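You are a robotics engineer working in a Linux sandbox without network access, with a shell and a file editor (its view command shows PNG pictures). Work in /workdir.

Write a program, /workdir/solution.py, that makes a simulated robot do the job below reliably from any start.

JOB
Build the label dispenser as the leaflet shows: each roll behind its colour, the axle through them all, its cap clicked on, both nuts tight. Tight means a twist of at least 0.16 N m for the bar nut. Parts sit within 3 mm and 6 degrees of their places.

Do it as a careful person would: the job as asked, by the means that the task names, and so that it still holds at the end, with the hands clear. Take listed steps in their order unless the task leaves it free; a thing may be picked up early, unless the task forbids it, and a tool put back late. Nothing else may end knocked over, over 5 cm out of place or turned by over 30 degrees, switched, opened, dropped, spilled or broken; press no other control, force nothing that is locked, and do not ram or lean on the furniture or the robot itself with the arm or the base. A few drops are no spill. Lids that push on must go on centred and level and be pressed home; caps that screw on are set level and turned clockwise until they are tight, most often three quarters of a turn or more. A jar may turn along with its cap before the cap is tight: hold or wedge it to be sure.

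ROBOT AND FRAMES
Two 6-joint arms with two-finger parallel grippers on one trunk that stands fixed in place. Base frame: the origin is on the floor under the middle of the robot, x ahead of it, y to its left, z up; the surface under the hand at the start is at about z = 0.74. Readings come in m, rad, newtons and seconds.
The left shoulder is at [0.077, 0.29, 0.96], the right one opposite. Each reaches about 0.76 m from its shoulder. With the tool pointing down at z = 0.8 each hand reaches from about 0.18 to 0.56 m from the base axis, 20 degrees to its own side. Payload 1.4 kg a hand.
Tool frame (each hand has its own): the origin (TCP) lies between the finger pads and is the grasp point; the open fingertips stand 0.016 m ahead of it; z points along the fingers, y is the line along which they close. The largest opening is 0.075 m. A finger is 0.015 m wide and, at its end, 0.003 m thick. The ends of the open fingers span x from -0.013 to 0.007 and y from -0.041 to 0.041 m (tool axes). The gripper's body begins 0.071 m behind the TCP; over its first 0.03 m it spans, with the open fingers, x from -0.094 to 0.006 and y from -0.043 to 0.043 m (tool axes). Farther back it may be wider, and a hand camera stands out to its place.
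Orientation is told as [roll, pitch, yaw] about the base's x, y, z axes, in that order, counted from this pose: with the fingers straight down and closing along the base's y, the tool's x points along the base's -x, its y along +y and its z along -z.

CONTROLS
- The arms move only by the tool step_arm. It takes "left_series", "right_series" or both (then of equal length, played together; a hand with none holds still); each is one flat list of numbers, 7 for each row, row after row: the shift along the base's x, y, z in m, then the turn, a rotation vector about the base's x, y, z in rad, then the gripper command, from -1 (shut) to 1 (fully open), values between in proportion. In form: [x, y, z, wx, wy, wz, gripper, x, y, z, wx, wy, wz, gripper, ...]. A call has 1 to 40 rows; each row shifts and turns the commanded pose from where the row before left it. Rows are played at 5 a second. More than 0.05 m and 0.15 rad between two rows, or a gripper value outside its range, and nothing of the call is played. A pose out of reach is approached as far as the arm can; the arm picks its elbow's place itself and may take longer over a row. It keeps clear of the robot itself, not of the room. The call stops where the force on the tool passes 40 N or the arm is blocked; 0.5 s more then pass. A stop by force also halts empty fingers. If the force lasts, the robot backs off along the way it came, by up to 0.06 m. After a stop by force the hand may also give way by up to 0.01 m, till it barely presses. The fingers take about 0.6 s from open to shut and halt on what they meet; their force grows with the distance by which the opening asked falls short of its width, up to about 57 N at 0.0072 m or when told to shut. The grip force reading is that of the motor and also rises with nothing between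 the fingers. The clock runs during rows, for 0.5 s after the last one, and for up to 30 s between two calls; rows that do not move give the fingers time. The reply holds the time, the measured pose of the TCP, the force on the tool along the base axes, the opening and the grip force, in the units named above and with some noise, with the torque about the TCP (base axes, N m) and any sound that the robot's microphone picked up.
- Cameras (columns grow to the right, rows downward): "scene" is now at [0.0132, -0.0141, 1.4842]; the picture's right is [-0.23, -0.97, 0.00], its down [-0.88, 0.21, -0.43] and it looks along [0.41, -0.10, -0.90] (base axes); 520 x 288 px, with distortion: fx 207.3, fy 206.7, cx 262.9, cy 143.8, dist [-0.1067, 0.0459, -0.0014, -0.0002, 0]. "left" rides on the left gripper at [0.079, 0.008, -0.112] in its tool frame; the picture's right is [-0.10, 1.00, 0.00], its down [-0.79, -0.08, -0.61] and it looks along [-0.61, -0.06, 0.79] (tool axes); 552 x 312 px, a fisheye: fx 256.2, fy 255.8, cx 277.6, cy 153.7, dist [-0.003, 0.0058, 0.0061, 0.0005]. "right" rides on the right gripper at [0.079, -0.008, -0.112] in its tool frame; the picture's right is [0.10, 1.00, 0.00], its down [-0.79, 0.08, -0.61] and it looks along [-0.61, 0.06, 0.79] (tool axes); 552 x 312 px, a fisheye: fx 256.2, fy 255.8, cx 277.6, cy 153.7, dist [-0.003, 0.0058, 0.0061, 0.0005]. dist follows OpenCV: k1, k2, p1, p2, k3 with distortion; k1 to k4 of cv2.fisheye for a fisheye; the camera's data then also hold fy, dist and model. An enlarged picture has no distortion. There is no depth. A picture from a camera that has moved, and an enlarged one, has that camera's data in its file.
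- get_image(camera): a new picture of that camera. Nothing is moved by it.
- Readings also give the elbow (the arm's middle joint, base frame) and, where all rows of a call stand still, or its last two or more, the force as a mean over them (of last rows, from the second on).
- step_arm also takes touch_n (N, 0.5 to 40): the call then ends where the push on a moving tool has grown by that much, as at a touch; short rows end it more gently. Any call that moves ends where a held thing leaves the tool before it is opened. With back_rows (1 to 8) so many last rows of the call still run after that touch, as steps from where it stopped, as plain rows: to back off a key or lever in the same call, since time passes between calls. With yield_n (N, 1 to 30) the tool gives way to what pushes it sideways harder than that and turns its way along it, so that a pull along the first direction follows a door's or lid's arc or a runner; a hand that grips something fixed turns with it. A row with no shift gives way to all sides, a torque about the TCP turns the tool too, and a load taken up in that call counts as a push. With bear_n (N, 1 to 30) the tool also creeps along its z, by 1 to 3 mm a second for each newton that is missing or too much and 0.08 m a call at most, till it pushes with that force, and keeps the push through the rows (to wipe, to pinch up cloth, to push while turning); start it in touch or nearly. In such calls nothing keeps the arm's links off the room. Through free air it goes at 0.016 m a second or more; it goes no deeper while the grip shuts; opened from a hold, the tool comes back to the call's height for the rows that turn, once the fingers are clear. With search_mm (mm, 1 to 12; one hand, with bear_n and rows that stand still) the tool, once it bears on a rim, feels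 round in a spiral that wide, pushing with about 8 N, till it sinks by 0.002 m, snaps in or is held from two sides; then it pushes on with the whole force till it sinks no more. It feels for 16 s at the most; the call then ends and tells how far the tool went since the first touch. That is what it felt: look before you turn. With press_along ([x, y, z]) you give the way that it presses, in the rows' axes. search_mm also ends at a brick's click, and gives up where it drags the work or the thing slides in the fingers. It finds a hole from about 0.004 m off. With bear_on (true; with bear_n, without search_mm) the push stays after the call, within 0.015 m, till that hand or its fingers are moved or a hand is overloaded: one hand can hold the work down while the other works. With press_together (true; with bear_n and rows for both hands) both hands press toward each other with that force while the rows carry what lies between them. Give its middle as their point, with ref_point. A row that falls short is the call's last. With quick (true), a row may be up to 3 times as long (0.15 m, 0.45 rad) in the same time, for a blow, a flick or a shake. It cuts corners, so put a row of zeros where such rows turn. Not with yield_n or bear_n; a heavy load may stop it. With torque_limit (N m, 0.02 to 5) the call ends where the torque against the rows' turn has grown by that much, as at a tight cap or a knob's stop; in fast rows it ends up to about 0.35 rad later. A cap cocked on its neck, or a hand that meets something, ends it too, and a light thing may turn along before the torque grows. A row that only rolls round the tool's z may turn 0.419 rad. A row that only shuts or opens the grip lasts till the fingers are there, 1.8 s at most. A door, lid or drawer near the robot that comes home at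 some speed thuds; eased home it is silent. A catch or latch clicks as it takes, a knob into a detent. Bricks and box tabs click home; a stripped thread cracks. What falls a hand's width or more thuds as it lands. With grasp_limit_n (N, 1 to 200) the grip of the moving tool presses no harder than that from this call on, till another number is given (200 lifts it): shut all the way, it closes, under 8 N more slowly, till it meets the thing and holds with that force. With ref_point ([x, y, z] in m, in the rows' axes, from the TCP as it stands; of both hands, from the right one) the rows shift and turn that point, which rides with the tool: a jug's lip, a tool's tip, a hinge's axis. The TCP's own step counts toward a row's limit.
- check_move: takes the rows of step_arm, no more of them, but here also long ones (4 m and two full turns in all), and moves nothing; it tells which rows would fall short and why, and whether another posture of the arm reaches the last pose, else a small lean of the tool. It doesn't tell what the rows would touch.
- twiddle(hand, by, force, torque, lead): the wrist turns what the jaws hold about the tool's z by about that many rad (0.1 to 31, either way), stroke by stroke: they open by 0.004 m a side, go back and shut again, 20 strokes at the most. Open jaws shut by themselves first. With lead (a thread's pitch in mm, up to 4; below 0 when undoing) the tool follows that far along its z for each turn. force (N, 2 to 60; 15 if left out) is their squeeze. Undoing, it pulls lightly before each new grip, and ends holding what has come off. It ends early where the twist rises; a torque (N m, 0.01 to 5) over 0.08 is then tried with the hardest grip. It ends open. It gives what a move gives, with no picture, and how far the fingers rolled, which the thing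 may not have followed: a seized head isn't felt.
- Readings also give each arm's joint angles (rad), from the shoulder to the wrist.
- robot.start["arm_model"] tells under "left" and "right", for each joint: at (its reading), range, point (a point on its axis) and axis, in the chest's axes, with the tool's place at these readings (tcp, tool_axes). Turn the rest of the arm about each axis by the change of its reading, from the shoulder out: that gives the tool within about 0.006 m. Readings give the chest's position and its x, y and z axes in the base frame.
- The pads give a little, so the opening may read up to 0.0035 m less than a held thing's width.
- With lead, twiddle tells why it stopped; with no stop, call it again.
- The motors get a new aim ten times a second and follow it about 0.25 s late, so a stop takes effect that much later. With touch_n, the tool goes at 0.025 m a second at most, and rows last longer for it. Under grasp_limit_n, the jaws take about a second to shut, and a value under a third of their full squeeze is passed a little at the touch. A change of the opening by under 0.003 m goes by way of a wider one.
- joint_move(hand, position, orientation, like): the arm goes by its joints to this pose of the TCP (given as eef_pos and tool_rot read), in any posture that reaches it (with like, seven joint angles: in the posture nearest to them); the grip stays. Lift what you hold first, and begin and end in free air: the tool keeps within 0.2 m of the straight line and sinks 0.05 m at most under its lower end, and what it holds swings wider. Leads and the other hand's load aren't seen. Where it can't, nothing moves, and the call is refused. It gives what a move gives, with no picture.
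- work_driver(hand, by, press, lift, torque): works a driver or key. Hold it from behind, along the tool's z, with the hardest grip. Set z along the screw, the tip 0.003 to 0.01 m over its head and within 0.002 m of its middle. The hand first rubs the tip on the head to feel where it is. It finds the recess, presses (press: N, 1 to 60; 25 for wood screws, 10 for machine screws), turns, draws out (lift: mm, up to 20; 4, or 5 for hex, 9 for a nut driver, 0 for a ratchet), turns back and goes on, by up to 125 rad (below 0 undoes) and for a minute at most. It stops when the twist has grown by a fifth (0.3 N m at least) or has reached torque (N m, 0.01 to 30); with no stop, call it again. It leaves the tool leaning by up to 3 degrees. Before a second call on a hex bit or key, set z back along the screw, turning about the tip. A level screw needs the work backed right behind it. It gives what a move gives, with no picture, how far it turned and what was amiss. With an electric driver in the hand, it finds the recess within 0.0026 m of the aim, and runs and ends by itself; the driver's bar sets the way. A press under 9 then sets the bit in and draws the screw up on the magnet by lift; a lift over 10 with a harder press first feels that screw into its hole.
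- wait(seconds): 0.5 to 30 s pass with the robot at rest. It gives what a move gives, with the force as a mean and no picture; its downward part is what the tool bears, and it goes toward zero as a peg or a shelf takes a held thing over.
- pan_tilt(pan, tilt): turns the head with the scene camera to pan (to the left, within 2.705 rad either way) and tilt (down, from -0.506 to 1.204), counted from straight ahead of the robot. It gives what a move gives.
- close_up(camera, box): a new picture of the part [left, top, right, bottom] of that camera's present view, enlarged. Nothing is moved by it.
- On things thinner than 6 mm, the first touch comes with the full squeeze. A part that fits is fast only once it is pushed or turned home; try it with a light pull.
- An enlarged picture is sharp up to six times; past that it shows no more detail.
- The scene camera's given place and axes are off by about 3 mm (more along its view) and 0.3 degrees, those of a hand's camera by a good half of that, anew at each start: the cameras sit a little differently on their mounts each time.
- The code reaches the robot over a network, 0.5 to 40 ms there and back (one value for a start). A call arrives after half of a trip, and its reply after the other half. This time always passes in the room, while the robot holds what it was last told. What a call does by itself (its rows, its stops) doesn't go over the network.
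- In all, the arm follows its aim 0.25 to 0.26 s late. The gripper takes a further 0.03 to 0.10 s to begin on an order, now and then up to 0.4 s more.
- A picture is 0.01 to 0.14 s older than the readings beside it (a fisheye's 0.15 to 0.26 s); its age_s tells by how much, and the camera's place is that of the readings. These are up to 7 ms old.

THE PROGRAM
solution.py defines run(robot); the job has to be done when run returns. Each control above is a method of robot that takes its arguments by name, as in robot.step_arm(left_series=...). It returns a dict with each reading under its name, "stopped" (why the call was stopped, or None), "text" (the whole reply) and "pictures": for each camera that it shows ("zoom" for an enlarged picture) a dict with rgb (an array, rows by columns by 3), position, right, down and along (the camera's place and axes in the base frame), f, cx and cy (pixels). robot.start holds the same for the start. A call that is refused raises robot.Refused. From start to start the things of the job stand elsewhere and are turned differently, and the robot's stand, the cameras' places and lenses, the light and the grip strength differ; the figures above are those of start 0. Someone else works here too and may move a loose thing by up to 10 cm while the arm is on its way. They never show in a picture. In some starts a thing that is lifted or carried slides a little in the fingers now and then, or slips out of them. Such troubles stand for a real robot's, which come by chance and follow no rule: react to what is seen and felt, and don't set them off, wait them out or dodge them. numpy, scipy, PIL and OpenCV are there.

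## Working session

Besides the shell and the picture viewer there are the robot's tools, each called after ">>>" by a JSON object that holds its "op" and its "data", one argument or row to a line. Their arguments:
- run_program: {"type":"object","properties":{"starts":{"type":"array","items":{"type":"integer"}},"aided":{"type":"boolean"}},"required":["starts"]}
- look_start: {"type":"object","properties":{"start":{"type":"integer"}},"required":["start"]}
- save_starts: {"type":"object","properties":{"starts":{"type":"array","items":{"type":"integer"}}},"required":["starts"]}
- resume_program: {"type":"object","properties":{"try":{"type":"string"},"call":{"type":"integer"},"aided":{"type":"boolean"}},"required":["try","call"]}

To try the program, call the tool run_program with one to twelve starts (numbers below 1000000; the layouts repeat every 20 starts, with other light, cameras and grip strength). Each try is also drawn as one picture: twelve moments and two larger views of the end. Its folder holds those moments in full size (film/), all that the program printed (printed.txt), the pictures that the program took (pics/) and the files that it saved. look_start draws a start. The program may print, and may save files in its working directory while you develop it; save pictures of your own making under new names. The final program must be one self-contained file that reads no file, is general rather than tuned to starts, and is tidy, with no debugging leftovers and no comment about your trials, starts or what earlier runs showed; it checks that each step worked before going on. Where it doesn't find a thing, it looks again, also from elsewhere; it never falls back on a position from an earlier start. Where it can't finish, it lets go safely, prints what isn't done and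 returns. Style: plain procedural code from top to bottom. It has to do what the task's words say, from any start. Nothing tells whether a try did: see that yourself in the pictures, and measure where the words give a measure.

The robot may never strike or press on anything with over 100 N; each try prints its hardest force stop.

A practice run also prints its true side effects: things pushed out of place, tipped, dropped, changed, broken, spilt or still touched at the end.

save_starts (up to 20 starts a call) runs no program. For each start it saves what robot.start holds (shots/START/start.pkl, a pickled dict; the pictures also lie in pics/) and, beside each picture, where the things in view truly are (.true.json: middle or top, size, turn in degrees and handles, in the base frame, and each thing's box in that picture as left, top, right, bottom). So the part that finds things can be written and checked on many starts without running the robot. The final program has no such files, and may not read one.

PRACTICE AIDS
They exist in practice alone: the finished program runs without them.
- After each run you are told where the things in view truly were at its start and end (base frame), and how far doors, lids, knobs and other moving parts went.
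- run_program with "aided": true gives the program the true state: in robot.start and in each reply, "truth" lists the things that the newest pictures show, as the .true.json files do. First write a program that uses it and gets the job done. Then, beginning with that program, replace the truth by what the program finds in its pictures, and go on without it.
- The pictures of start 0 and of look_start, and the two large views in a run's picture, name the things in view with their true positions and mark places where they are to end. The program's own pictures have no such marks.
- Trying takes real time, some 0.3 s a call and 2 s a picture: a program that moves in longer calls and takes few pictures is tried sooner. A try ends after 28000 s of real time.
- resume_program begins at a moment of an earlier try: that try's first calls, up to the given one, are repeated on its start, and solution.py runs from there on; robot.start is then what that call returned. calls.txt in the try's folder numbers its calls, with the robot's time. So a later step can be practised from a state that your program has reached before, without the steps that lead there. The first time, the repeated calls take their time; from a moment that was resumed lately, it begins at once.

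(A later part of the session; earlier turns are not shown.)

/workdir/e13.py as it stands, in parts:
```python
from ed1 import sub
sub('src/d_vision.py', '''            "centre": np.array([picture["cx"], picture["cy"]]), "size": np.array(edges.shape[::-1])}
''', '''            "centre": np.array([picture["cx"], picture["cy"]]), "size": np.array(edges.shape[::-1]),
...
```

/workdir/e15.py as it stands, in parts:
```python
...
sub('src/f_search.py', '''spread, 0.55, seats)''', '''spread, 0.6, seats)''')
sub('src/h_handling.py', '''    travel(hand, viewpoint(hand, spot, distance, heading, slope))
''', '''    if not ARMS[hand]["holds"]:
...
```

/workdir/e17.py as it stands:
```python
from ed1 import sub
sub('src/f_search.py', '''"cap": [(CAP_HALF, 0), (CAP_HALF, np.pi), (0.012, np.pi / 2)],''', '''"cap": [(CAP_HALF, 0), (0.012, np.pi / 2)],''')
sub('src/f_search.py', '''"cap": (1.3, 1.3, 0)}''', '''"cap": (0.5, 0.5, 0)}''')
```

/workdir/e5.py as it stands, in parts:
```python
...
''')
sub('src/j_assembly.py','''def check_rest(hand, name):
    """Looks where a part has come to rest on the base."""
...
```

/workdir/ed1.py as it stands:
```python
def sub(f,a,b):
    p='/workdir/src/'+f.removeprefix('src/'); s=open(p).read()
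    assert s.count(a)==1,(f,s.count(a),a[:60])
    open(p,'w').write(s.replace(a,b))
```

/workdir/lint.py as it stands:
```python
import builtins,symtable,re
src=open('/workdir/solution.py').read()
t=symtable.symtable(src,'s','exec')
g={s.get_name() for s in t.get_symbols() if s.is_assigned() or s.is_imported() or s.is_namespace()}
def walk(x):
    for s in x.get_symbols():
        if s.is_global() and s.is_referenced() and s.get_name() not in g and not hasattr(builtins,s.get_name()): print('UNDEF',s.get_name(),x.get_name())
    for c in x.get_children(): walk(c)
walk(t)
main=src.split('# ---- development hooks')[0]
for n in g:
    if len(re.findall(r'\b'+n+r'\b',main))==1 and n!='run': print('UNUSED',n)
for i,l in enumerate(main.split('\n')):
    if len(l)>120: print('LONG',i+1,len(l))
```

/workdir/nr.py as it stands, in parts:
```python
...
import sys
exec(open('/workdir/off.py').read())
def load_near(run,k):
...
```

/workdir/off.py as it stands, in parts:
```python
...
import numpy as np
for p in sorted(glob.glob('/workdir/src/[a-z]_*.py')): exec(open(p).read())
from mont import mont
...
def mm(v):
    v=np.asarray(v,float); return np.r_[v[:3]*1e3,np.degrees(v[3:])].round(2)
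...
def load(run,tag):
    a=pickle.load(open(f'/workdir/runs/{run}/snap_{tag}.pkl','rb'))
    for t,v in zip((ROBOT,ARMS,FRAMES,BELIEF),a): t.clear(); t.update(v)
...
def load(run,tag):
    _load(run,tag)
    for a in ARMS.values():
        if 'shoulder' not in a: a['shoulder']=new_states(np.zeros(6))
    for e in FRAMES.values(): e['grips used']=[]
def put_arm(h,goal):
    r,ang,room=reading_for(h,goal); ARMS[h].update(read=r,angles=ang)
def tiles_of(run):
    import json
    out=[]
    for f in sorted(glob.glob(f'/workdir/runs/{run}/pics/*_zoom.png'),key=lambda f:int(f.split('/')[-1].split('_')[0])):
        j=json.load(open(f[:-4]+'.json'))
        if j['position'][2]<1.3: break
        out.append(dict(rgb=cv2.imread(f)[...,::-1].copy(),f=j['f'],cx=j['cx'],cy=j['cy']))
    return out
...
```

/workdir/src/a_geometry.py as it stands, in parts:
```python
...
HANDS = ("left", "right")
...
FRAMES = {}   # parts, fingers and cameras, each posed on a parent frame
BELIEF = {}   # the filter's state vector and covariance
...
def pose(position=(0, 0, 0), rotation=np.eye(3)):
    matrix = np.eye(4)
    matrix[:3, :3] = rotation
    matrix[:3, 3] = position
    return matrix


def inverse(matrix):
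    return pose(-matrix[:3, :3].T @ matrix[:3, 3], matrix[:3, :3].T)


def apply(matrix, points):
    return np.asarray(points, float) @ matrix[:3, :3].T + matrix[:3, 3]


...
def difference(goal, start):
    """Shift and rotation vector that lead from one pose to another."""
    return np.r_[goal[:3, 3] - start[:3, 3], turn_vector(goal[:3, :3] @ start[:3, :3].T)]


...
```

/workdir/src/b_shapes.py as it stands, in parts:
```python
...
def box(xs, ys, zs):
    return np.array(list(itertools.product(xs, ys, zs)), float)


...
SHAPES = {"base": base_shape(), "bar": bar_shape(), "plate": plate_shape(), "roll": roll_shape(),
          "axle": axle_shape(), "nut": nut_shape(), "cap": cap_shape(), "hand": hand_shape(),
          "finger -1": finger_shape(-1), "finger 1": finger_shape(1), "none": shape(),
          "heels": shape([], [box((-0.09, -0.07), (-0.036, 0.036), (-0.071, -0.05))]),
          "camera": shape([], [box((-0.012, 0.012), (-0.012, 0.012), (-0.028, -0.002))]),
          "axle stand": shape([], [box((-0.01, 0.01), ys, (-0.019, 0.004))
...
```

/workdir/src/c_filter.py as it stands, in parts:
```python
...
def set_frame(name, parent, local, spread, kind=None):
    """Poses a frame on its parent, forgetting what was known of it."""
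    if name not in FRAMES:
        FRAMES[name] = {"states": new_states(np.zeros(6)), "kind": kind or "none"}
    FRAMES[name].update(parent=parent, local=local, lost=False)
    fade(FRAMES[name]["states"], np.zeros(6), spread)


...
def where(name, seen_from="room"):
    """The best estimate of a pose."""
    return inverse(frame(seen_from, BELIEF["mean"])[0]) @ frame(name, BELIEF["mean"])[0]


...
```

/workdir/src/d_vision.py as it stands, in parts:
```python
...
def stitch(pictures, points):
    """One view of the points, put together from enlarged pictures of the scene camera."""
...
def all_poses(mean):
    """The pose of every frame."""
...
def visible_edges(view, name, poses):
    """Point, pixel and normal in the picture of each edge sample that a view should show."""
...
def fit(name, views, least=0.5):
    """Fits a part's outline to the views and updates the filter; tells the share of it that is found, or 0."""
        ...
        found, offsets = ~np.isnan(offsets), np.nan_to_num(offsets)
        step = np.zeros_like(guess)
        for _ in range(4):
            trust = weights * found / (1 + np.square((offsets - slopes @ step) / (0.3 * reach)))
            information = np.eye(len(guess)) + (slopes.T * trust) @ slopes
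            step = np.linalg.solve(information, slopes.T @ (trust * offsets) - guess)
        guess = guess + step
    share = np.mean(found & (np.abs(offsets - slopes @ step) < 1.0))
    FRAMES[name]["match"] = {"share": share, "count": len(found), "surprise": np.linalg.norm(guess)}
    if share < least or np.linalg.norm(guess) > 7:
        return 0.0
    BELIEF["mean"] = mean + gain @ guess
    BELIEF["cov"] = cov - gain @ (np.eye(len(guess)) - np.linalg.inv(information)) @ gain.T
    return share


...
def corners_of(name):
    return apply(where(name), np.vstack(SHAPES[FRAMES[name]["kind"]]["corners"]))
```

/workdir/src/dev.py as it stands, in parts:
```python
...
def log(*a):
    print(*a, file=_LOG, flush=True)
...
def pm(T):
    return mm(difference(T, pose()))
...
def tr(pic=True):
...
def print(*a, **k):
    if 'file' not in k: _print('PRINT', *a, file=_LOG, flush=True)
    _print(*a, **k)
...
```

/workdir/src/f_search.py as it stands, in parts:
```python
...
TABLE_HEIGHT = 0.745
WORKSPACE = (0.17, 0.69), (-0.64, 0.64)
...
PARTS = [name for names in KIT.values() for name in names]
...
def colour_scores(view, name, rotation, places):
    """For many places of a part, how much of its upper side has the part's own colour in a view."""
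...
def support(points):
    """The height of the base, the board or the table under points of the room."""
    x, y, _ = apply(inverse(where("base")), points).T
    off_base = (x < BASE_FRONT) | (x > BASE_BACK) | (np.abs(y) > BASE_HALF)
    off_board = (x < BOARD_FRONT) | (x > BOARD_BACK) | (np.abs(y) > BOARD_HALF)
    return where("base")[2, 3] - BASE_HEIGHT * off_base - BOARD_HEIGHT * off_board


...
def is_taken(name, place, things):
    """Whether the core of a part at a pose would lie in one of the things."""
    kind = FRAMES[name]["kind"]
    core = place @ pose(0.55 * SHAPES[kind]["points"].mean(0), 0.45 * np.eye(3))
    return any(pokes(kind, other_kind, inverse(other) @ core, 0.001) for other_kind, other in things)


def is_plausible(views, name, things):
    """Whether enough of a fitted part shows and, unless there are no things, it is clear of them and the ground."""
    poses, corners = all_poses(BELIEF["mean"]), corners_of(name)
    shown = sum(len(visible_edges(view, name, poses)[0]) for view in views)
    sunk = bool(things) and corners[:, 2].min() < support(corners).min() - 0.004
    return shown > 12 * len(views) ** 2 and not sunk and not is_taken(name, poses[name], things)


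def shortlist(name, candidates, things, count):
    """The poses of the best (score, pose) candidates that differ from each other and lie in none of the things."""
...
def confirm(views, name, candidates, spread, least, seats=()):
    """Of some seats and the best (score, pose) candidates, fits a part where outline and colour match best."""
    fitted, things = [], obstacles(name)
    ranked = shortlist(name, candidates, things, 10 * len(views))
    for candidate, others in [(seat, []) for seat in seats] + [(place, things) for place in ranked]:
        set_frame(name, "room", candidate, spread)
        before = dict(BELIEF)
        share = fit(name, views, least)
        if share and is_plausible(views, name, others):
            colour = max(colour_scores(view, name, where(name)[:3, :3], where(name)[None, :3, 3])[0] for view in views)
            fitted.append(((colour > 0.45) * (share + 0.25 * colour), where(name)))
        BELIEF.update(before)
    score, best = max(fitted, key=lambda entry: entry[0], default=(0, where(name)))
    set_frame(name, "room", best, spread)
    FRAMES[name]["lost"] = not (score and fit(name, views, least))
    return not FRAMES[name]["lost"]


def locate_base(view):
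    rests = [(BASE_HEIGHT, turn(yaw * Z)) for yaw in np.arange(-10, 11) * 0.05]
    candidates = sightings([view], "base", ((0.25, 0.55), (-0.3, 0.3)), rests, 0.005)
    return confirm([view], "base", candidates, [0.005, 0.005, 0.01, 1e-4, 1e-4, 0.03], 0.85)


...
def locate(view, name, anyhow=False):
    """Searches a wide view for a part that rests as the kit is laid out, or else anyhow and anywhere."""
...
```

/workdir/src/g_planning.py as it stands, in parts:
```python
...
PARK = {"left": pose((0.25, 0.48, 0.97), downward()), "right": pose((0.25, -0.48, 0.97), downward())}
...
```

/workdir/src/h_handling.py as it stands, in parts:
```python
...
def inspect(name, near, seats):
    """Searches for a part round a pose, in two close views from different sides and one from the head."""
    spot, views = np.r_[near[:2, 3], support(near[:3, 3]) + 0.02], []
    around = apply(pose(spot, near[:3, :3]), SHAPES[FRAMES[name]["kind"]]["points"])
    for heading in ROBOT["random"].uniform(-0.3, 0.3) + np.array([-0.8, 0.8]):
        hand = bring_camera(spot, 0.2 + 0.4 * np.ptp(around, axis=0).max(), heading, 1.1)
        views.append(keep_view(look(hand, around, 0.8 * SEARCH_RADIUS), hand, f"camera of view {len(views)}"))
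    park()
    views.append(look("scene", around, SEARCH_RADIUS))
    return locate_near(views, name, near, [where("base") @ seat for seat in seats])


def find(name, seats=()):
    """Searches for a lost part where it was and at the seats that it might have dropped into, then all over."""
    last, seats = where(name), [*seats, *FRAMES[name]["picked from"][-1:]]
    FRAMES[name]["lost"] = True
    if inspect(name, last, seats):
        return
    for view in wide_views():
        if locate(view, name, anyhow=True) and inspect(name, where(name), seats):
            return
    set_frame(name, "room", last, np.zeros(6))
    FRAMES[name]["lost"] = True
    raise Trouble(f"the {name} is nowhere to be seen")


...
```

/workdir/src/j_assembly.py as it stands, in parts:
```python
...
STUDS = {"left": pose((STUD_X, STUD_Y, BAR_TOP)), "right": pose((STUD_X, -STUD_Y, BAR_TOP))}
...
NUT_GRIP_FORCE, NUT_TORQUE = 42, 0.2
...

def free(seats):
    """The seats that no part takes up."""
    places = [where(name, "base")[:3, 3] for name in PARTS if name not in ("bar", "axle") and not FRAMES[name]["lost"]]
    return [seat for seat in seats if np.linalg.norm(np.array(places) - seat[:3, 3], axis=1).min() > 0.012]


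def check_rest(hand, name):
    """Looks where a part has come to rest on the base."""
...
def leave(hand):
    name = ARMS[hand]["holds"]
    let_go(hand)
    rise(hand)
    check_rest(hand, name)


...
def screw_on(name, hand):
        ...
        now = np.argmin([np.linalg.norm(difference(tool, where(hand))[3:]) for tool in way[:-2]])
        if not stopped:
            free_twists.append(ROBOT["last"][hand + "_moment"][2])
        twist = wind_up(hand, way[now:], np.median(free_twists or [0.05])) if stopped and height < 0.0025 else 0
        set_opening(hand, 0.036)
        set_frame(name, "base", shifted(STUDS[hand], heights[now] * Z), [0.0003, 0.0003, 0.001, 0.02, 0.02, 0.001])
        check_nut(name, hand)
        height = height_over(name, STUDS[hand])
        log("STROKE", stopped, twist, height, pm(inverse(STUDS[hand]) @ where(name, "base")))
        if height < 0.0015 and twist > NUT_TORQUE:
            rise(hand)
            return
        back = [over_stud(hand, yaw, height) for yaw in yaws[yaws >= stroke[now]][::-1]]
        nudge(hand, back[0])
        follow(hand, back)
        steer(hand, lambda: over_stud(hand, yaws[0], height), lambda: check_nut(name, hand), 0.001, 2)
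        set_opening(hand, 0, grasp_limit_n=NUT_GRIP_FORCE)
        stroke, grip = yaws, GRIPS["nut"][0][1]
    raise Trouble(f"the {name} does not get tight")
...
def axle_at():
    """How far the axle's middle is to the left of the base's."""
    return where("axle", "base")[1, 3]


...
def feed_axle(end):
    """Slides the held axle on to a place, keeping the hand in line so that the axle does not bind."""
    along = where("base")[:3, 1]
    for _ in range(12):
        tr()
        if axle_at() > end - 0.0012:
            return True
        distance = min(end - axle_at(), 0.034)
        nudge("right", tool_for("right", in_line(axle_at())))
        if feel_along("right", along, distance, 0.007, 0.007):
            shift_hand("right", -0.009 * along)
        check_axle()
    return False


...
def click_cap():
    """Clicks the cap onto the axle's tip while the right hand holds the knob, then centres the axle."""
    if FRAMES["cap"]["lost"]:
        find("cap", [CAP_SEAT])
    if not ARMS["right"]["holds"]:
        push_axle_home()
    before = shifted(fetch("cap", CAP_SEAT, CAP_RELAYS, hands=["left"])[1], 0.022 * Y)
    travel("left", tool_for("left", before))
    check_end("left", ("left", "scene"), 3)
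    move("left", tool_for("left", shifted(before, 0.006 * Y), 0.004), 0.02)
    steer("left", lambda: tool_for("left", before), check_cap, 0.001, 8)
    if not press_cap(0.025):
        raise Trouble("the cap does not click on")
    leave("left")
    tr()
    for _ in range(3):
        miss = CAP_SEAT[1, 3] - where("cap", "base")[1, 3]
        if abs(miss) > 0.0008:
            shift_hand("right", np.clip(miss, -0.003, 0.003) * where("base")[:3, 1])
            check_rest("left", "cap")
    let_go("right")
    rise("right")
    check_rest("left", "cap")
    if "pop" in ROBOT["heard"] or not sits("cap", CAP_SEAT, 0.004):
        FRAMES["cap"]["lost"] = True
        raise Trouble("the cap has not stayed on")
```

```bash
cd /workdir; grep -H "^PART end" runs/02[5-9]*/log.txt runs/03*/log.txt | sed 's/[][]/ /g' | awk '$8>27'; cp -r src src_bak8; cat > e18.py <<'EOF'
from ed1 import sub
sub('src/d_vision.py', '''    FRAMES[name]["match"] = {"share": share, "count": len(found), "surprise": np.linalg.norm(guess)}
''', '')
sub('src/j_assembly.py', '''        log("STROKE", stopped, twist, height, pm(inverse(STUDS[hand]) @ where(name, "base")))
''', '')
sub('src/j_assembly.py', '''        tr()
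        if axle_at()''', '''        if axle_at()''')
sub('src/j_assembly.py', '''    leave("left")
    tr()
''', '''    leave("left")
''')
EOF
python e18.py; cat > build.py <<'EOF'
import sys,glob
# build.py [exp.py] [--final]
parts=sorted(glob.glob('/workdir/src/[a-z]_*.py'))
s='\n\n\n'.join(open(p).read().strip('\n') for p in parts)+'\n'
if '--final' not in sys.argv:
    for a,b in (('    if share < least or np.linalg.norm(guess) > 7:\n','    FRAMES[name]["match"] = {"share": share, "count": len(found), "surprise": np.linalg.norm(guess)}\n'),
                ('        if height < 0.0015 and twist > NUT_TORQUE:\n','        log("STROKE", stopped, twist, height, pm(inverse(STUDS[hand]) @ where(name, "base")))\n'),
                ('        if axle_at() > end - 0.0012:\n','        tr()\n')):
        assert s.count(a)==1,a
        s=s.replace(a,b+a)
    s+='\n\n'+open('/workdir/src/dev.py').read()
    for a in sys.argv[1:]: s+=open(a).read()
compile(s,'solution.py','exec')
open('/workdir/solution.py','w').write(s)
EOF
python build.py; python build.py --final; python lint.py; wc solution.py; cat src/a_geometry.py src/c_filter.py
```

```text
runs/025_start62/log.txt:PART end plate 1 False  -24.3   66.61  45.82   0.98  -0.     0.12 
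 2013 11699 95270 solution.py
"""Builds the label dispenser: guide bar, nuts, end plates, dividers, rolls, axle and cap.

The arms' own readings are a few millimetres and degrees off, so every step is guided by pictures.
One Kalman filter holds the errors of the arms and cameras and the poses of all parts; it is fed by
fitting the parts' outlines to the edges in enlarged pictures.
"""
import itertools

import cv2
import numpy as np
from scipy.spatial import ConvexHull

HANDS = ("left", "right")
X, Y, Z = np.eye(3)
TOOL_DOWN = np.diag([-1.0, 1.0, -1.0])
MAX_OPENING = 0.075
ARM_STIFFNESS = 1500   # N/m, in a soft posture

ROBOT = {}    # the robot, its newest readings and the cameras' lenses
ARMS = {}     # for each hand: kinematic model, read pose, opening, what it holds
FRAMES = {}   # parts, fingers and cameras, each posed on a parent frame
BELIEF = {}   # the filter's state vector and covariance


class Trouble(Exception):
    """A step did not work."""


# ---------------------------------------------------------------- rigid motions

def turn(vector):
    """Rotation matrix of a rotation vector."""
    return cv2.Rodrigues(np.asarray(vector, float))[0]


def turn_vector(rotation):
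    """Rotation vector of a rotation matrix."""
    sine = (rotation - rotation.T)[[2, 0, 1], [1, 2, 0]] / 2
    if np.linalg.norm(sine) < 1e-3 and np.trace(rotation) > 0:
        return sine
    return cv2.Rodrigues(np.ascontiguousarray(rotation))[0].ravel()


def pose(position=(0, 0, 0), rotation=np.eye(3)):
    matrix = np.eye(4)
    matrix[:3, :3] = rotation
    matrix[:3, 3] = position
    return matrix


def inverse(matrix):
    return pose(-matrix[:3, :3].T @ matrix[:3, 3], matrix[:3, :3].T)


def apply(matrix, points):
    return np.asarray(points, float) @ matrix[:3, :3].T + matrix[:3, 3]


def shifted(matrix, shift):
    return pose(shift) @ matrix


def turned_about(point, vector):
    """The motion that turns everything about an axis through a point."""
    rotation = turn(vector)
    return pose(point - rotation @ point, rotation)


def difference(goal, start):
    """Shift and rotation vector that lead from one pose to another."""
    return np.r_[goal[:3, 3] - start[:3, 3], turn_vector(goal[:3, :3] @ start[:3, :3].T)]


def unit(vector):
    return vector / np.linalg.norm(vector, axis=-1, keepdims=True)


def angle_between(first, second):
    return np.arctan2(np.linalg.norm(np.cross(first, second)), first @ second)


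def shortest_turn(start, end):
    """Rotation vector that takes one direction to another."""
    axis = np.cross(start, end)
    return axis / max(np.linalg.norm(axis), 1e-9) * angle_between(start, end)


def spins(axis, count):
    return [pose(rotation=turn(2 * np.pi * index / count * axis)) for index in range(count)]


def downward(yaw=0.0, pitch=0.0, roll=0.0):
    """Tool orientation: straight down, then tilted, then turned about the vertical."""
    return turn(yaw * Z) @ turn(pitch * Y) @ turn(roll * X) @ TOOL_DOWN


def twists(axes, points):
    """Columns of velocity at the origin and spin, for turns about axes through points."""
    return np.vstack([np.cross(points, axes).T, axes.T])


# ---------------------------------------------------------------- kinematics

def chain(hand, angles):
    """The tool's pose and each joint's axis and place at these joint angles."""
    arm = ARMS[hand]
    motion, axes, points = pose(), [], []
    for axis, point, angle in zip(arm["axes"], arm["points"], angles - arm["home"]):
        axes.append(motion[:3, :3] @ axis)
        points.append(apply(motion, point))
        motion = motion @ turned_about(point, angle * axis)
    return motion @ arm["tool"], np.array(axes), np.array(points)


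def joints_for(hand, goal):
    """Joint angles that put the tool at a pose, and the smallest room that a joint has left."""
    arm = ARMS[hand]
    reach = goal[:3, 3] - 0.044 * goal[:3, 0] - 0.15 * goal[:3, 2] - arm["points"][0]
    heading = np.arctan2(reach[1], reach[0]) * arm["axes"][0][2]
    angles = np.array([heading, 0.6, 1.5, 1.0, 1.57, 0.0])
    for _ in range(25):
        tool, axes, points = chain(hand, angles)
        error = difference(goal, tool)
        if np.abs(error).max() < 1e-4:
            low, high = arm["range"].T
            return angles, min((angles - low).min(), (high - angles).min(), 0.4 * angles[2] ** 2)
        jacobian = twists(axes, points - tool[:3, 3])
        step = np.linalg.solve(jacobian.T @ jacobian + 1e-5 * np.eye(6), jacobian.T @ error)
        angles = angles + step / max(1.0, np.abs(step).max() / 0.6)
    return angles, -1.0


def gravity_torques(tool, axes, points):
    """Rough torque of the arm's own weight on each joint."""
    weights = [(1, 1.5, points[1:3].mean(0)), (2, 1.0, points[2:4].mean(0)), (3, 0.5, points[4]),
               (5, 0.9, apply(tool, (-0.03, 0, -0.11)))]
    torques = np.zeros(6)
    for last, mass, centre in weights:
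        moments = np.cross(centre - points, -9.81 * mass * Z)
        torques[:last + 1] += (moments * axes).sum(1)[:last + 1]
    return torques


# ---------------------------------------------------------------- the filter

SHOULDER_ERROR = np.array([0.008, 0.005, 0.004, 0.007, 0.012, 0.004])
JOINT_OFFSET = np.array([0.01, 0.015, 0.015, 0.045, 0.045, 0.05])
JOINT_SAG = np.array([0, 0.0008, 0.001, 0.009, 0.011, 0])
JOINT_PLAY = np.array([0.003, 0.002, 0.003, 0.003, 0.003, 0.003])
SCENE_CAMERA_ERROR = np.array([0.003, 0.003, 0.005, 0.005, 0.005, 0.005])


def new_states(spread, mean=0.0):
    """Appends states to the filter and returns their indices."""
    count = len(BELIEF["mean"])
    BELIEF["mean"] = np.r_[BELIEF["mean"], np.zeros(len(spread)) + mean]
    BELIEF["cov"] = np.pad(BELIEF["cov"], (0, len(spread)))
    indices = np.arange(count, count + len(spread))
    BELIEF["cov"][indices, indices] = np.square(spread)
    return indices


def fade(indices, keep, spread):
    """Lets states forget: each keeps a share of its value and tends to the given spread."""
    BELIEF["mean"][indices] *= keep
    BELIEF["cov"][indices] *= np.reshape(keep, (-1, 1))
    BELIEF["cov"][:, indices] *= keep
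    BELIEF["cov"][indices, indices] += (1 - np.square(keep)) * np.square(spread)


def set_frame(name, parent, local, spread, kind=None):
    """Poses a frame on its parent, forgetting what was known of it."""
    if name not in FRAMES:
        FRAMES[name] = {"states": new_states(np.zeros(6)), "kind": kind or "none"}
    FRAMES[name].update(parent=parent, local=local, lost=False)
    fade(FRAMES[name]["states"], np.zeros(6), spread)


def arm_error(hand, angles, mean):
    """The motion from the read to the true tool pose, and its change with the filter's states."""
    arm = ARMS[hand]
    read, axes, points = chain(hand, angles)
    torques = gravity_torques(read, axes, points)
    error = mean[arm["offset"]] + mean[arm["play"]] + mean[arm["sag"]] * torques
    true, axes, points = chain(hand, angles + error)
    shoulder = shifted(turned_about(arm["points"][0], mean[arm["shoulder"][3:]]), mean[arm["shoulder"][:3]])
    joints = twists(axes @ shoulder[:3, :3].T, apply(shoulder, points))
    jacobian = np.zeros((6, len(mean)))
    jacobian[:, arm["shoulder"]] = np.hstack([np.eye(6, 3), twists(np.eye(3), arm["points"][0])])
    jacobian[:, arm["offset"]] = jacobian[:, arm["play"]] = joints
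    jacobian[:, arm["sag"]] = joints * torques
    return shoulder @ true @ inverse(read), jacobian


def frame(name, mean):
    """The pose of a hand or frame, and its twist for a change of each of the filter's states."""
    if name == "room":
        return pose(), np.zeros((6, len(mean)))
    if name in HANDS:
        error, jacobian = arm_error(name, ARMS[name]["angles"], mean)
        return error @ ARMS[name]["read"], jacobian
    entry = FRAMES[name]
    matrix, jacobian = frame(entry["parent"], mean)
    error = mean[entry["states"]]
    matrix = matrix @ entry["local"] @ pose(error[:3], turn(error[3:]))
    jacobian[:3, entry["states"][:3]] = matrix[:3, :3] @ turn(-error[3:])
    jacobian[:, entry["states"][3:]] = twists(matrix[:3, :3].T, matrix[:3, 3])
    return matrix, jacobian


def where(name, seen_from="room"):
    """The best estimate of a pose."""
    return inverse(frame(seen_from, BELIEF["mean"])[0]) @ frame(name, BELIEF["mean"])[0]


def doubt(name, seen_from):
    """The standard deviation of a frame's position, as seen from another."""
    relative = frame(name, BELIEF["mean"])[1] - frame(seen_from, BELIEF["mean"])[1]
    shift = relative[:3] + np.cross(relative[3:].T, where(name)[:3, 3]).T
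    return np.sqrt(np.trace(shift @ BELIEF["cov"] @ shift.T))


def reading_for(hand, goal):
    """The pose that the arm reads when the tool truly is at the goal, with its joint angles."""
    mean = BELIEF["mean"].copy()
    mean[ARMS[hand]["play"]] = 0
    reading = inverse(arm_error(hand, ARMS[hand]["angles"], mean)[0]) @ goal
    angles, room = joints_for(hand, reading)
    return inverse(arm_error(hand, angles, mean)[0]) @ goal, angles, room


def note_readings(reply):
    """Takes over the readings of a reply, and lets the filter follow the arms."""
    ROBOT["last"] = reply
    ROBOT["heard"] += str(reply.get("heard", ""))
    for hand in HANDS:
        arm = ARMS[hand]
        roll, pitch, yaw = reply[hand + "_tool_rot"]
        angles = np.array(reply[hand + "_joint angles"])[arm["joints"]]
        travel = np.abs(angles - arm["angles"])
        if travel.max() > 0:
            fade(arm["play"], np.exp(-travel / 0.02 - travel.max() / 0.2), JOINT_PLAY)
            BELIEF["cov"][arm["offset"], arm["offset"]] += min(travel.max(), 0.5) * 0.002 ** 2
        arm.update(read=pose(reply[hand + "_eef_pos"], downward(yaw, pitch, roll)), angles=angles,
                   gap=reply[hand + "_finger_gap"])
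        for side in (-1, 1):
            FRAMES[f"{hand} finger {side}"]["local"] = pose(side * arm["gap"] / 2 * Y)


def camera_pose(picture):
    axes = np.array([picture["right"], picture["down"], picture["along"]], float).T
    return pose(picture["position"], turn(turn_vector(axes)))


def set_up(robot):
    """Fills the tables from what the robot tells at the start."""
    start = robot.start
    for table in (ROBOT, ARMS, FRAMES, BELIEF):
        table.clear()
    ROBOT.update(robot=robot, lenses=dict(start["pictures"]), random=np.random.default_rng(0), heard="",
                 stands=[])
    BELIEF.update(mean=np.zeros(0), cov=np.zeros((0, 0)))
    chest = pose(start["chest position"], np.array(start["chest axes"], float).T)
    for hand in HANDS:
        model = start["arm_model"][hand]
        joints = np.flatnonzero(np.abs(model["axis"]).sum(1))
        home = np.array(model["at"])[joints]
        ARMS[hand] = {
            "joints": joints, "home": home, "angles": home, "range": np.array(model["range"])[joints],
            "axes": unit(np.array(model["axis"])[joints]) @ chest[:3, :3].T,
            "points": apply(chest, np.array(model["point"])[joints]),
            "tool": chest @ pose(model["tcp"], turn(turn_vector(np.array(model["tool_axes"]).T))),
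            "shoulder": new_states(SHOULDER_ERROR), "offset": new_states(JOINT_OFFSET), "play": new_states(JOINT_PLAY),
            "sag": new_states(JOINT_SAG / 2, JOINT_SAG), "opening": MAX_OPENING, "holds": None}
        set_frame(hand + " body", hand, pose(), np.zeros(6), "hand")
        for side in (-1, 1):
            set_frame(f"{hand} finger {side}", hand, pose(), np.zeros(6), f"finger {side}")
    note_readings(start)
    for hand in HANDS:
        mount = inverse(ARMS[hand]["read"]) @ camera_pose(start["pictures"][hand])
        set_frame(hand + " camera", hand, mount, [0.002] * 3 + [0.003] * 3, "camera")
    set_frame("scene camera", "room", camera_pose(start["pictures"]["scene"]), SCENE_CAMERA_ERROR)
```

```bash
cd /workdir; cat > e19.py <<'EOF'
from ed1 import sub
sub('src/f_search.py', '''    ranked = shortlist(name, candidates, things, 10 * len(views))
    for candidate, others in [(seat, []) for seat in seats] + [(place, things) for place in ranked]:
        set_frame(name, "room", candidate, spread)
        before = dict(BELIEF)
        share = fit(name, views, least)
        if share and is_plausible(views, name, others):
            colour = max(colour_scores(view, name, where(name)[:3, :3], where(name)[None, :3, 3])[0] for view in views)
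            fitted.append(((colour > 0.45) * (share + 0.25 * colour), where(name)))
''', '''    for index, candidate in enumerate([*seats, *shortlist(name, candidates, things, 10 * len(views))]):
        set_frame(name, "room", candidate, spread)
        before = dict(BELIEF)
        share = fit(name, views, least)
        if share and shows_well(views, name):
            colour = max(colour_scores(view, name, where(name)[:3, :3], where(name)[None, :3, 3])[0] for view in views)
            if index < len(seats) or colour > 0.45 and has_room(name, things):
                fitted.append((share + 0.25 * colour, where(name)))
''')
sub('src/f_search.py', '''def is_plausible(views, name, things):
    """Whether enough of a fitted part shows and, unless there are no things, it is clear of them and the ground."""
    poses, corners = all_poses(BELIEF["mean"]), corners_of(name)
    shown = sum(len(visible_edges(view, name, poses)[0]) for view in views)
    sunk = bool(things) and corners[:, 2].min() < support(corners).min() - 0.004
    return shown > 12 * len(views) ** 2 and not sunk and not is_taken(name, poses[name], things)
''', '''def has_room(name, things):
    """Whether a fitted part lies neither in the ground nor in one of the things."""
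    corners = corners_of(name)
    return corners[:, 2].min() > support(corners).min() - 0.004 and not is_taken(name, where(name), things)


def shows_well(views, name):
    """Whether the views show enough of a part's outline for a fit to count."""
    poses = all_poses(BELIEF["mean"])
    return sum(len(visible_edges(view, name, poses)[0]) for view in views) > 12 * len(views) ** 2
''')
sub('src/h_handling.py', '''    around = apply(pose(spot, near[:3, :3]), SHAPES[FRAMES[name]["kind"]]["points"])
''', '''    around = apply(pose(spot, near[:3, :3]), SHAPES[FRAMES[name]["kind"]]["points"])
    FRAMES[name]["lost"] = True
    if spot[0] < WORKSPACE[0][0]:
        return False
''')
sub('src/h_handling.py', '''[-1:]]
    FRAMES[name]["lost"] = True
''', '''[-1:]]
''')
EOF
python e19.py; sed -n '/^def support/,/^def in_blocks/p;/^def confirm/,/^def level_rests/p' src/f_search.py
```

```text
def support(points):
    """The height of the base, the board or the table under points of the room."""
    x, y, _ = apply(inverse(where("base")), points).T
    off_base = (x < BASE_FRONT) | (x > BASE_BACK) | (np.abs(y) > BASE_HALF)
    off_board = (x < BOARD_FRONT) | (x > BOARD_BACK) | (np.abs(y) > BOARD_HALF)
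    return where("base")[2, 3] - BASE_HEIGHT * off_base - BOARD_HEIGHT * off_board


def in_blocks(function, points):
def confirm(views, name, candidates, spread, least, seats=()):
    """Of some seats and the best (score, pose) candidates, fits a part where outline and colour match best."""
    fitted, things = [], obstacles(name)
    for index, candidate in enumerate([*seats, *shortlist(name, candidates, things, 10 * len(views))]):
        set_frame(name, "room", candidate, spread)
        before = dict(BELIEF)
        share = fit(name, views, least)
        if share and shows_well(views, name):
            colour = max(colour_scores(view, name, where(name)[:3, :3], where(name)[None, :3, 3])[0] for view in views)
            if index < len(seats) or colour > 0.45 and has_room(name, things):
                fitted.append((share + 0.25 * colour, where(name)))
        BELIEF.update(before)
    score, best = max(fitted, key=lambda entry: entry[0], default=(0, where(name)))
    set_frame(name, "room", best, spread)
    FRAMES[name]["lost"] = not (score and fit(name, views, least))
    return not FRAMES[name]["lost"]


def locate_base(view):
    rests = [(BASE_HEIGHT, turn(yaw * Z)) for yaw in np.arange(-10, 11) * 0.05]
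    candidates = sightings([view], "base", ((0.25, 0.55), (-0.3, 0.3)), rests, 0.005)
    return confirm([view], "base", candidates, [0.005, 0.005, 0.01, 1e-4, 1e-4, 0.03], 0.85)


def level_rests(kind, anyhow):
```

```bash
cd /workdir; cat > e20.py <<'EOF'
from ed1 import sub
sub('src/f_search.py', '''colour > 0.45 and has_room(name, things):''', '''colour > 0.45 and (name == "base" or has_room(name, things)):''')
sub('src/h_handling.py', '''[*seats, *FRAMES[name]["picked from"][-1:]]''', '''[*seats, *free(FRAMES[name]["picked from"][-1:])]''')
free = '''def free(seats):
    """The seats that no part takes up."""
    places = [where(name, "base")[:3, 3] for name in PARTS if name not in ("bar", "axle") and not FRAMES[name]["lost"]]
    return [seat for seat in seats if np.linalg.norm(np.array(places) - seat[:3, 3], axis=1).min() > 0.012]


'''
sub('src/j_assembly.py', free, '')
sub('src/h_handling.py', 'def find(name, seats=()):', '''def free(seats):
    """The seats that no part takes up."""
    places = [where(name, "base")[:3, 3] for name in PARTS if name not in ("bar", "axle") and not FRAMES[name]["lost"]]
    return [seat for seat in seats if all(np.linalg.norm(place - seat[:3, 3]) > 0.012 for place in places)]


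def find(name, seats=()):''')
EOF
python e20.py; sed -n '/^def inspect/,/^def watch/p' src/h_handling.py; cat > t47.py <<'EOF'
# replay the survey's search on stored tiles
import sys
exec(open('/workdir/off.py').read())
for run in sys.argv[1:]:
    load(run,'s0'); old={n:where(n,'base') for n in PARTS}; b0=where('base')
    for h in HANDS: put_arm(h,PARK[h])
    view=stitch(tiles_of(run),box(*WORKSPACE,(TABLE_HEIGHT,TABLE_HEIGHT+0.075)))
    for n in PARTS: FRAMES[n]['lost']=True
    FRAMES.pop('leaflet'); t=time.time()
    ok=locate_base(view); set_frame("leaflet", "base", pose(), np.zeros(6), "leaflet")
    r=[locate(view,n) for n in PARTS]
    d=[min(np.linalg.norm(where(n,'base')[:3,3]-old[m][:3,3]) for m in PARTS if m[:3]==n[:3] and (n[:4]!='roll' or m==n))*1e3 for n in PARTS]
    print(run,ok,all(r),mm(difference(where('base'),b0))[:3],np.round(d).astype(int),round(time.time()-t),flush=True)
EOF
export OMP_NUM_THREADS=1; (python t47.py 028_start{100,102,103,104,105,106} > tmp/a.txt 2>&1 & python t47.py 028_start{107,108,109,116,117,119} > tmp/b.txt 2>&1; wait); cat tmp/a.txt tmp/b.txt | cut -c1-200
```

```text
def inspect(name, near, seats):
    """Searches for a part round a pose, in two close views from different sides and one from the head."""
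    spot, views = np.r_[near[:2, 3], support(near[:3, 3]) + 0.02], []
    around = apply(pose(spot, near[:3, :3]), SHAPES[FRAMES[name]["kind"]]["points"])
    FRAMES[name]["lost"] = True
    if spot[0] < WORKSPACE[0][0]:
        return False
    for heading in ROBOT["random"].uniform(-0.3, 0.3) + np.array([-0.8, 0.8]):
        hand = bring_camera(spot, 0.2 + 0.4 * np.ptp(around, axis=0).max(), heading, 1.1)
        views.append(keep_view(look(hand, around, 0.8 * SEARCH_RADIUS), hand, f"camera of view {len(views)}"))
    park()
    views.append(look("scene", around, SEARCH_RADIUS))
    return locate_near(views, name, near, [where("base") @ seat for seat in seats])


def free(seats):
    """The seats that no part takes up."""
    places = [where(name, "base")[:3, 3] for name in PARTS if name not in ("bar", "axle") and not FRAMES[name]["lost"]]
    return [seat for seat in seats if all(np.linalg.norm(place - seat[:3, 3]) > 0.012 for place in places)]


def find(name, seats=()):
    """Searches for a lost part where it was and at the seats that it might have dropped into, then all over."""
    last, seats = where(name), [*seats, *free(FRAMES[name]["picked from"][-1:])]
    if inspect(name, last, seats):
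        return
    for view in wide_views():
        if locate(view, name, anyhow=True) and inspect(name, where(name), seats):
            return
    set_frame(name, "room", last, np.zeros(6))
    FRAMES[name]["lost"] = True
    raise Trouble(f"the {name} is nowhere to be seen")


def watch(hand):
028_start100 True True [-0.07 -0.02  0.05] [0 1 0 0 1 0 0 0 0 0 0 0 0 0 0 0 1 0] 13
028_start102 True True [-0.26 -0.06  0.46] [1 1 1 0 0 0 1 0 0 0 1 1 1 1 1 1 1 0] 13
028_start103 True True [-0.31 -0.01  0.58] [0 1 1 0 3 0 1 0 1 1 1 1 1 1 1 0 1 1] 12
028_start104 True True [-0.25 -0.06  0.28] [1 1 0 0 0 0 0 0 0 0 0 0 1 0 0 0 0 2] 12
028_start105 True True [-0.16 -0.09  0.24] [1 1 0 0 0 0 0 0 0 0 0 0 1 2 1 0 0 1] 12
028_start106 True True [-0.23 -0.02  0.45] [2 2 2 1 1 1 1 1 1 1 1 2 1 1 1 1 1 1] 12
028_start107 True True [-0.24  0.    0.44] [2 2 2 0 0 1 1 1 1 1 1 2 1 1 1 2 1 1] 13
028_start108 True True [ 0.06 -0.07  0.06] [0 1 0 0 0 0 0 1 0 0 0 0 1 0 0 1 0 0] 13
028_start109 True True [-0.41 -0.01  0.72] [0 1 0 0 0 1 0 0 1 1 1 0 1 0 1 1 1 0] 13
028_start116 True True [-0.24 -0.05  0.61] [1 1 1 1 1 0 0 1 1 1 1 1 1 1 1 1 0 1] 13
028_start117 True True [-0.22 -0.04  0.25] [0 0 2 1 1 0 1 1 0 0 0 0 0 0 0 0 1 0] 12
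028_start119 True True [-0.01 -0.08 -0.07] [0 1 0 0 0 0 1 0 0 0 0 0 1 1 0 1 0 1] 12
```

```bash
cd /workdir; rm -rf src_bak9; cp -r src src_bak9; python build.py --final; python lint.py; cp solution.py tmp/final1.py; grep -n -E "log\(|tr\(\)|pickle|open\(" solution.py; df -h . | tail -1
```

```text
486:    image = cv2.GaussianBlur(np.log(picture["rgb"].astype(np.float32) + 30), (0, 0), 0.8)
/dev/vda        252G   28G   54G  34% /
```

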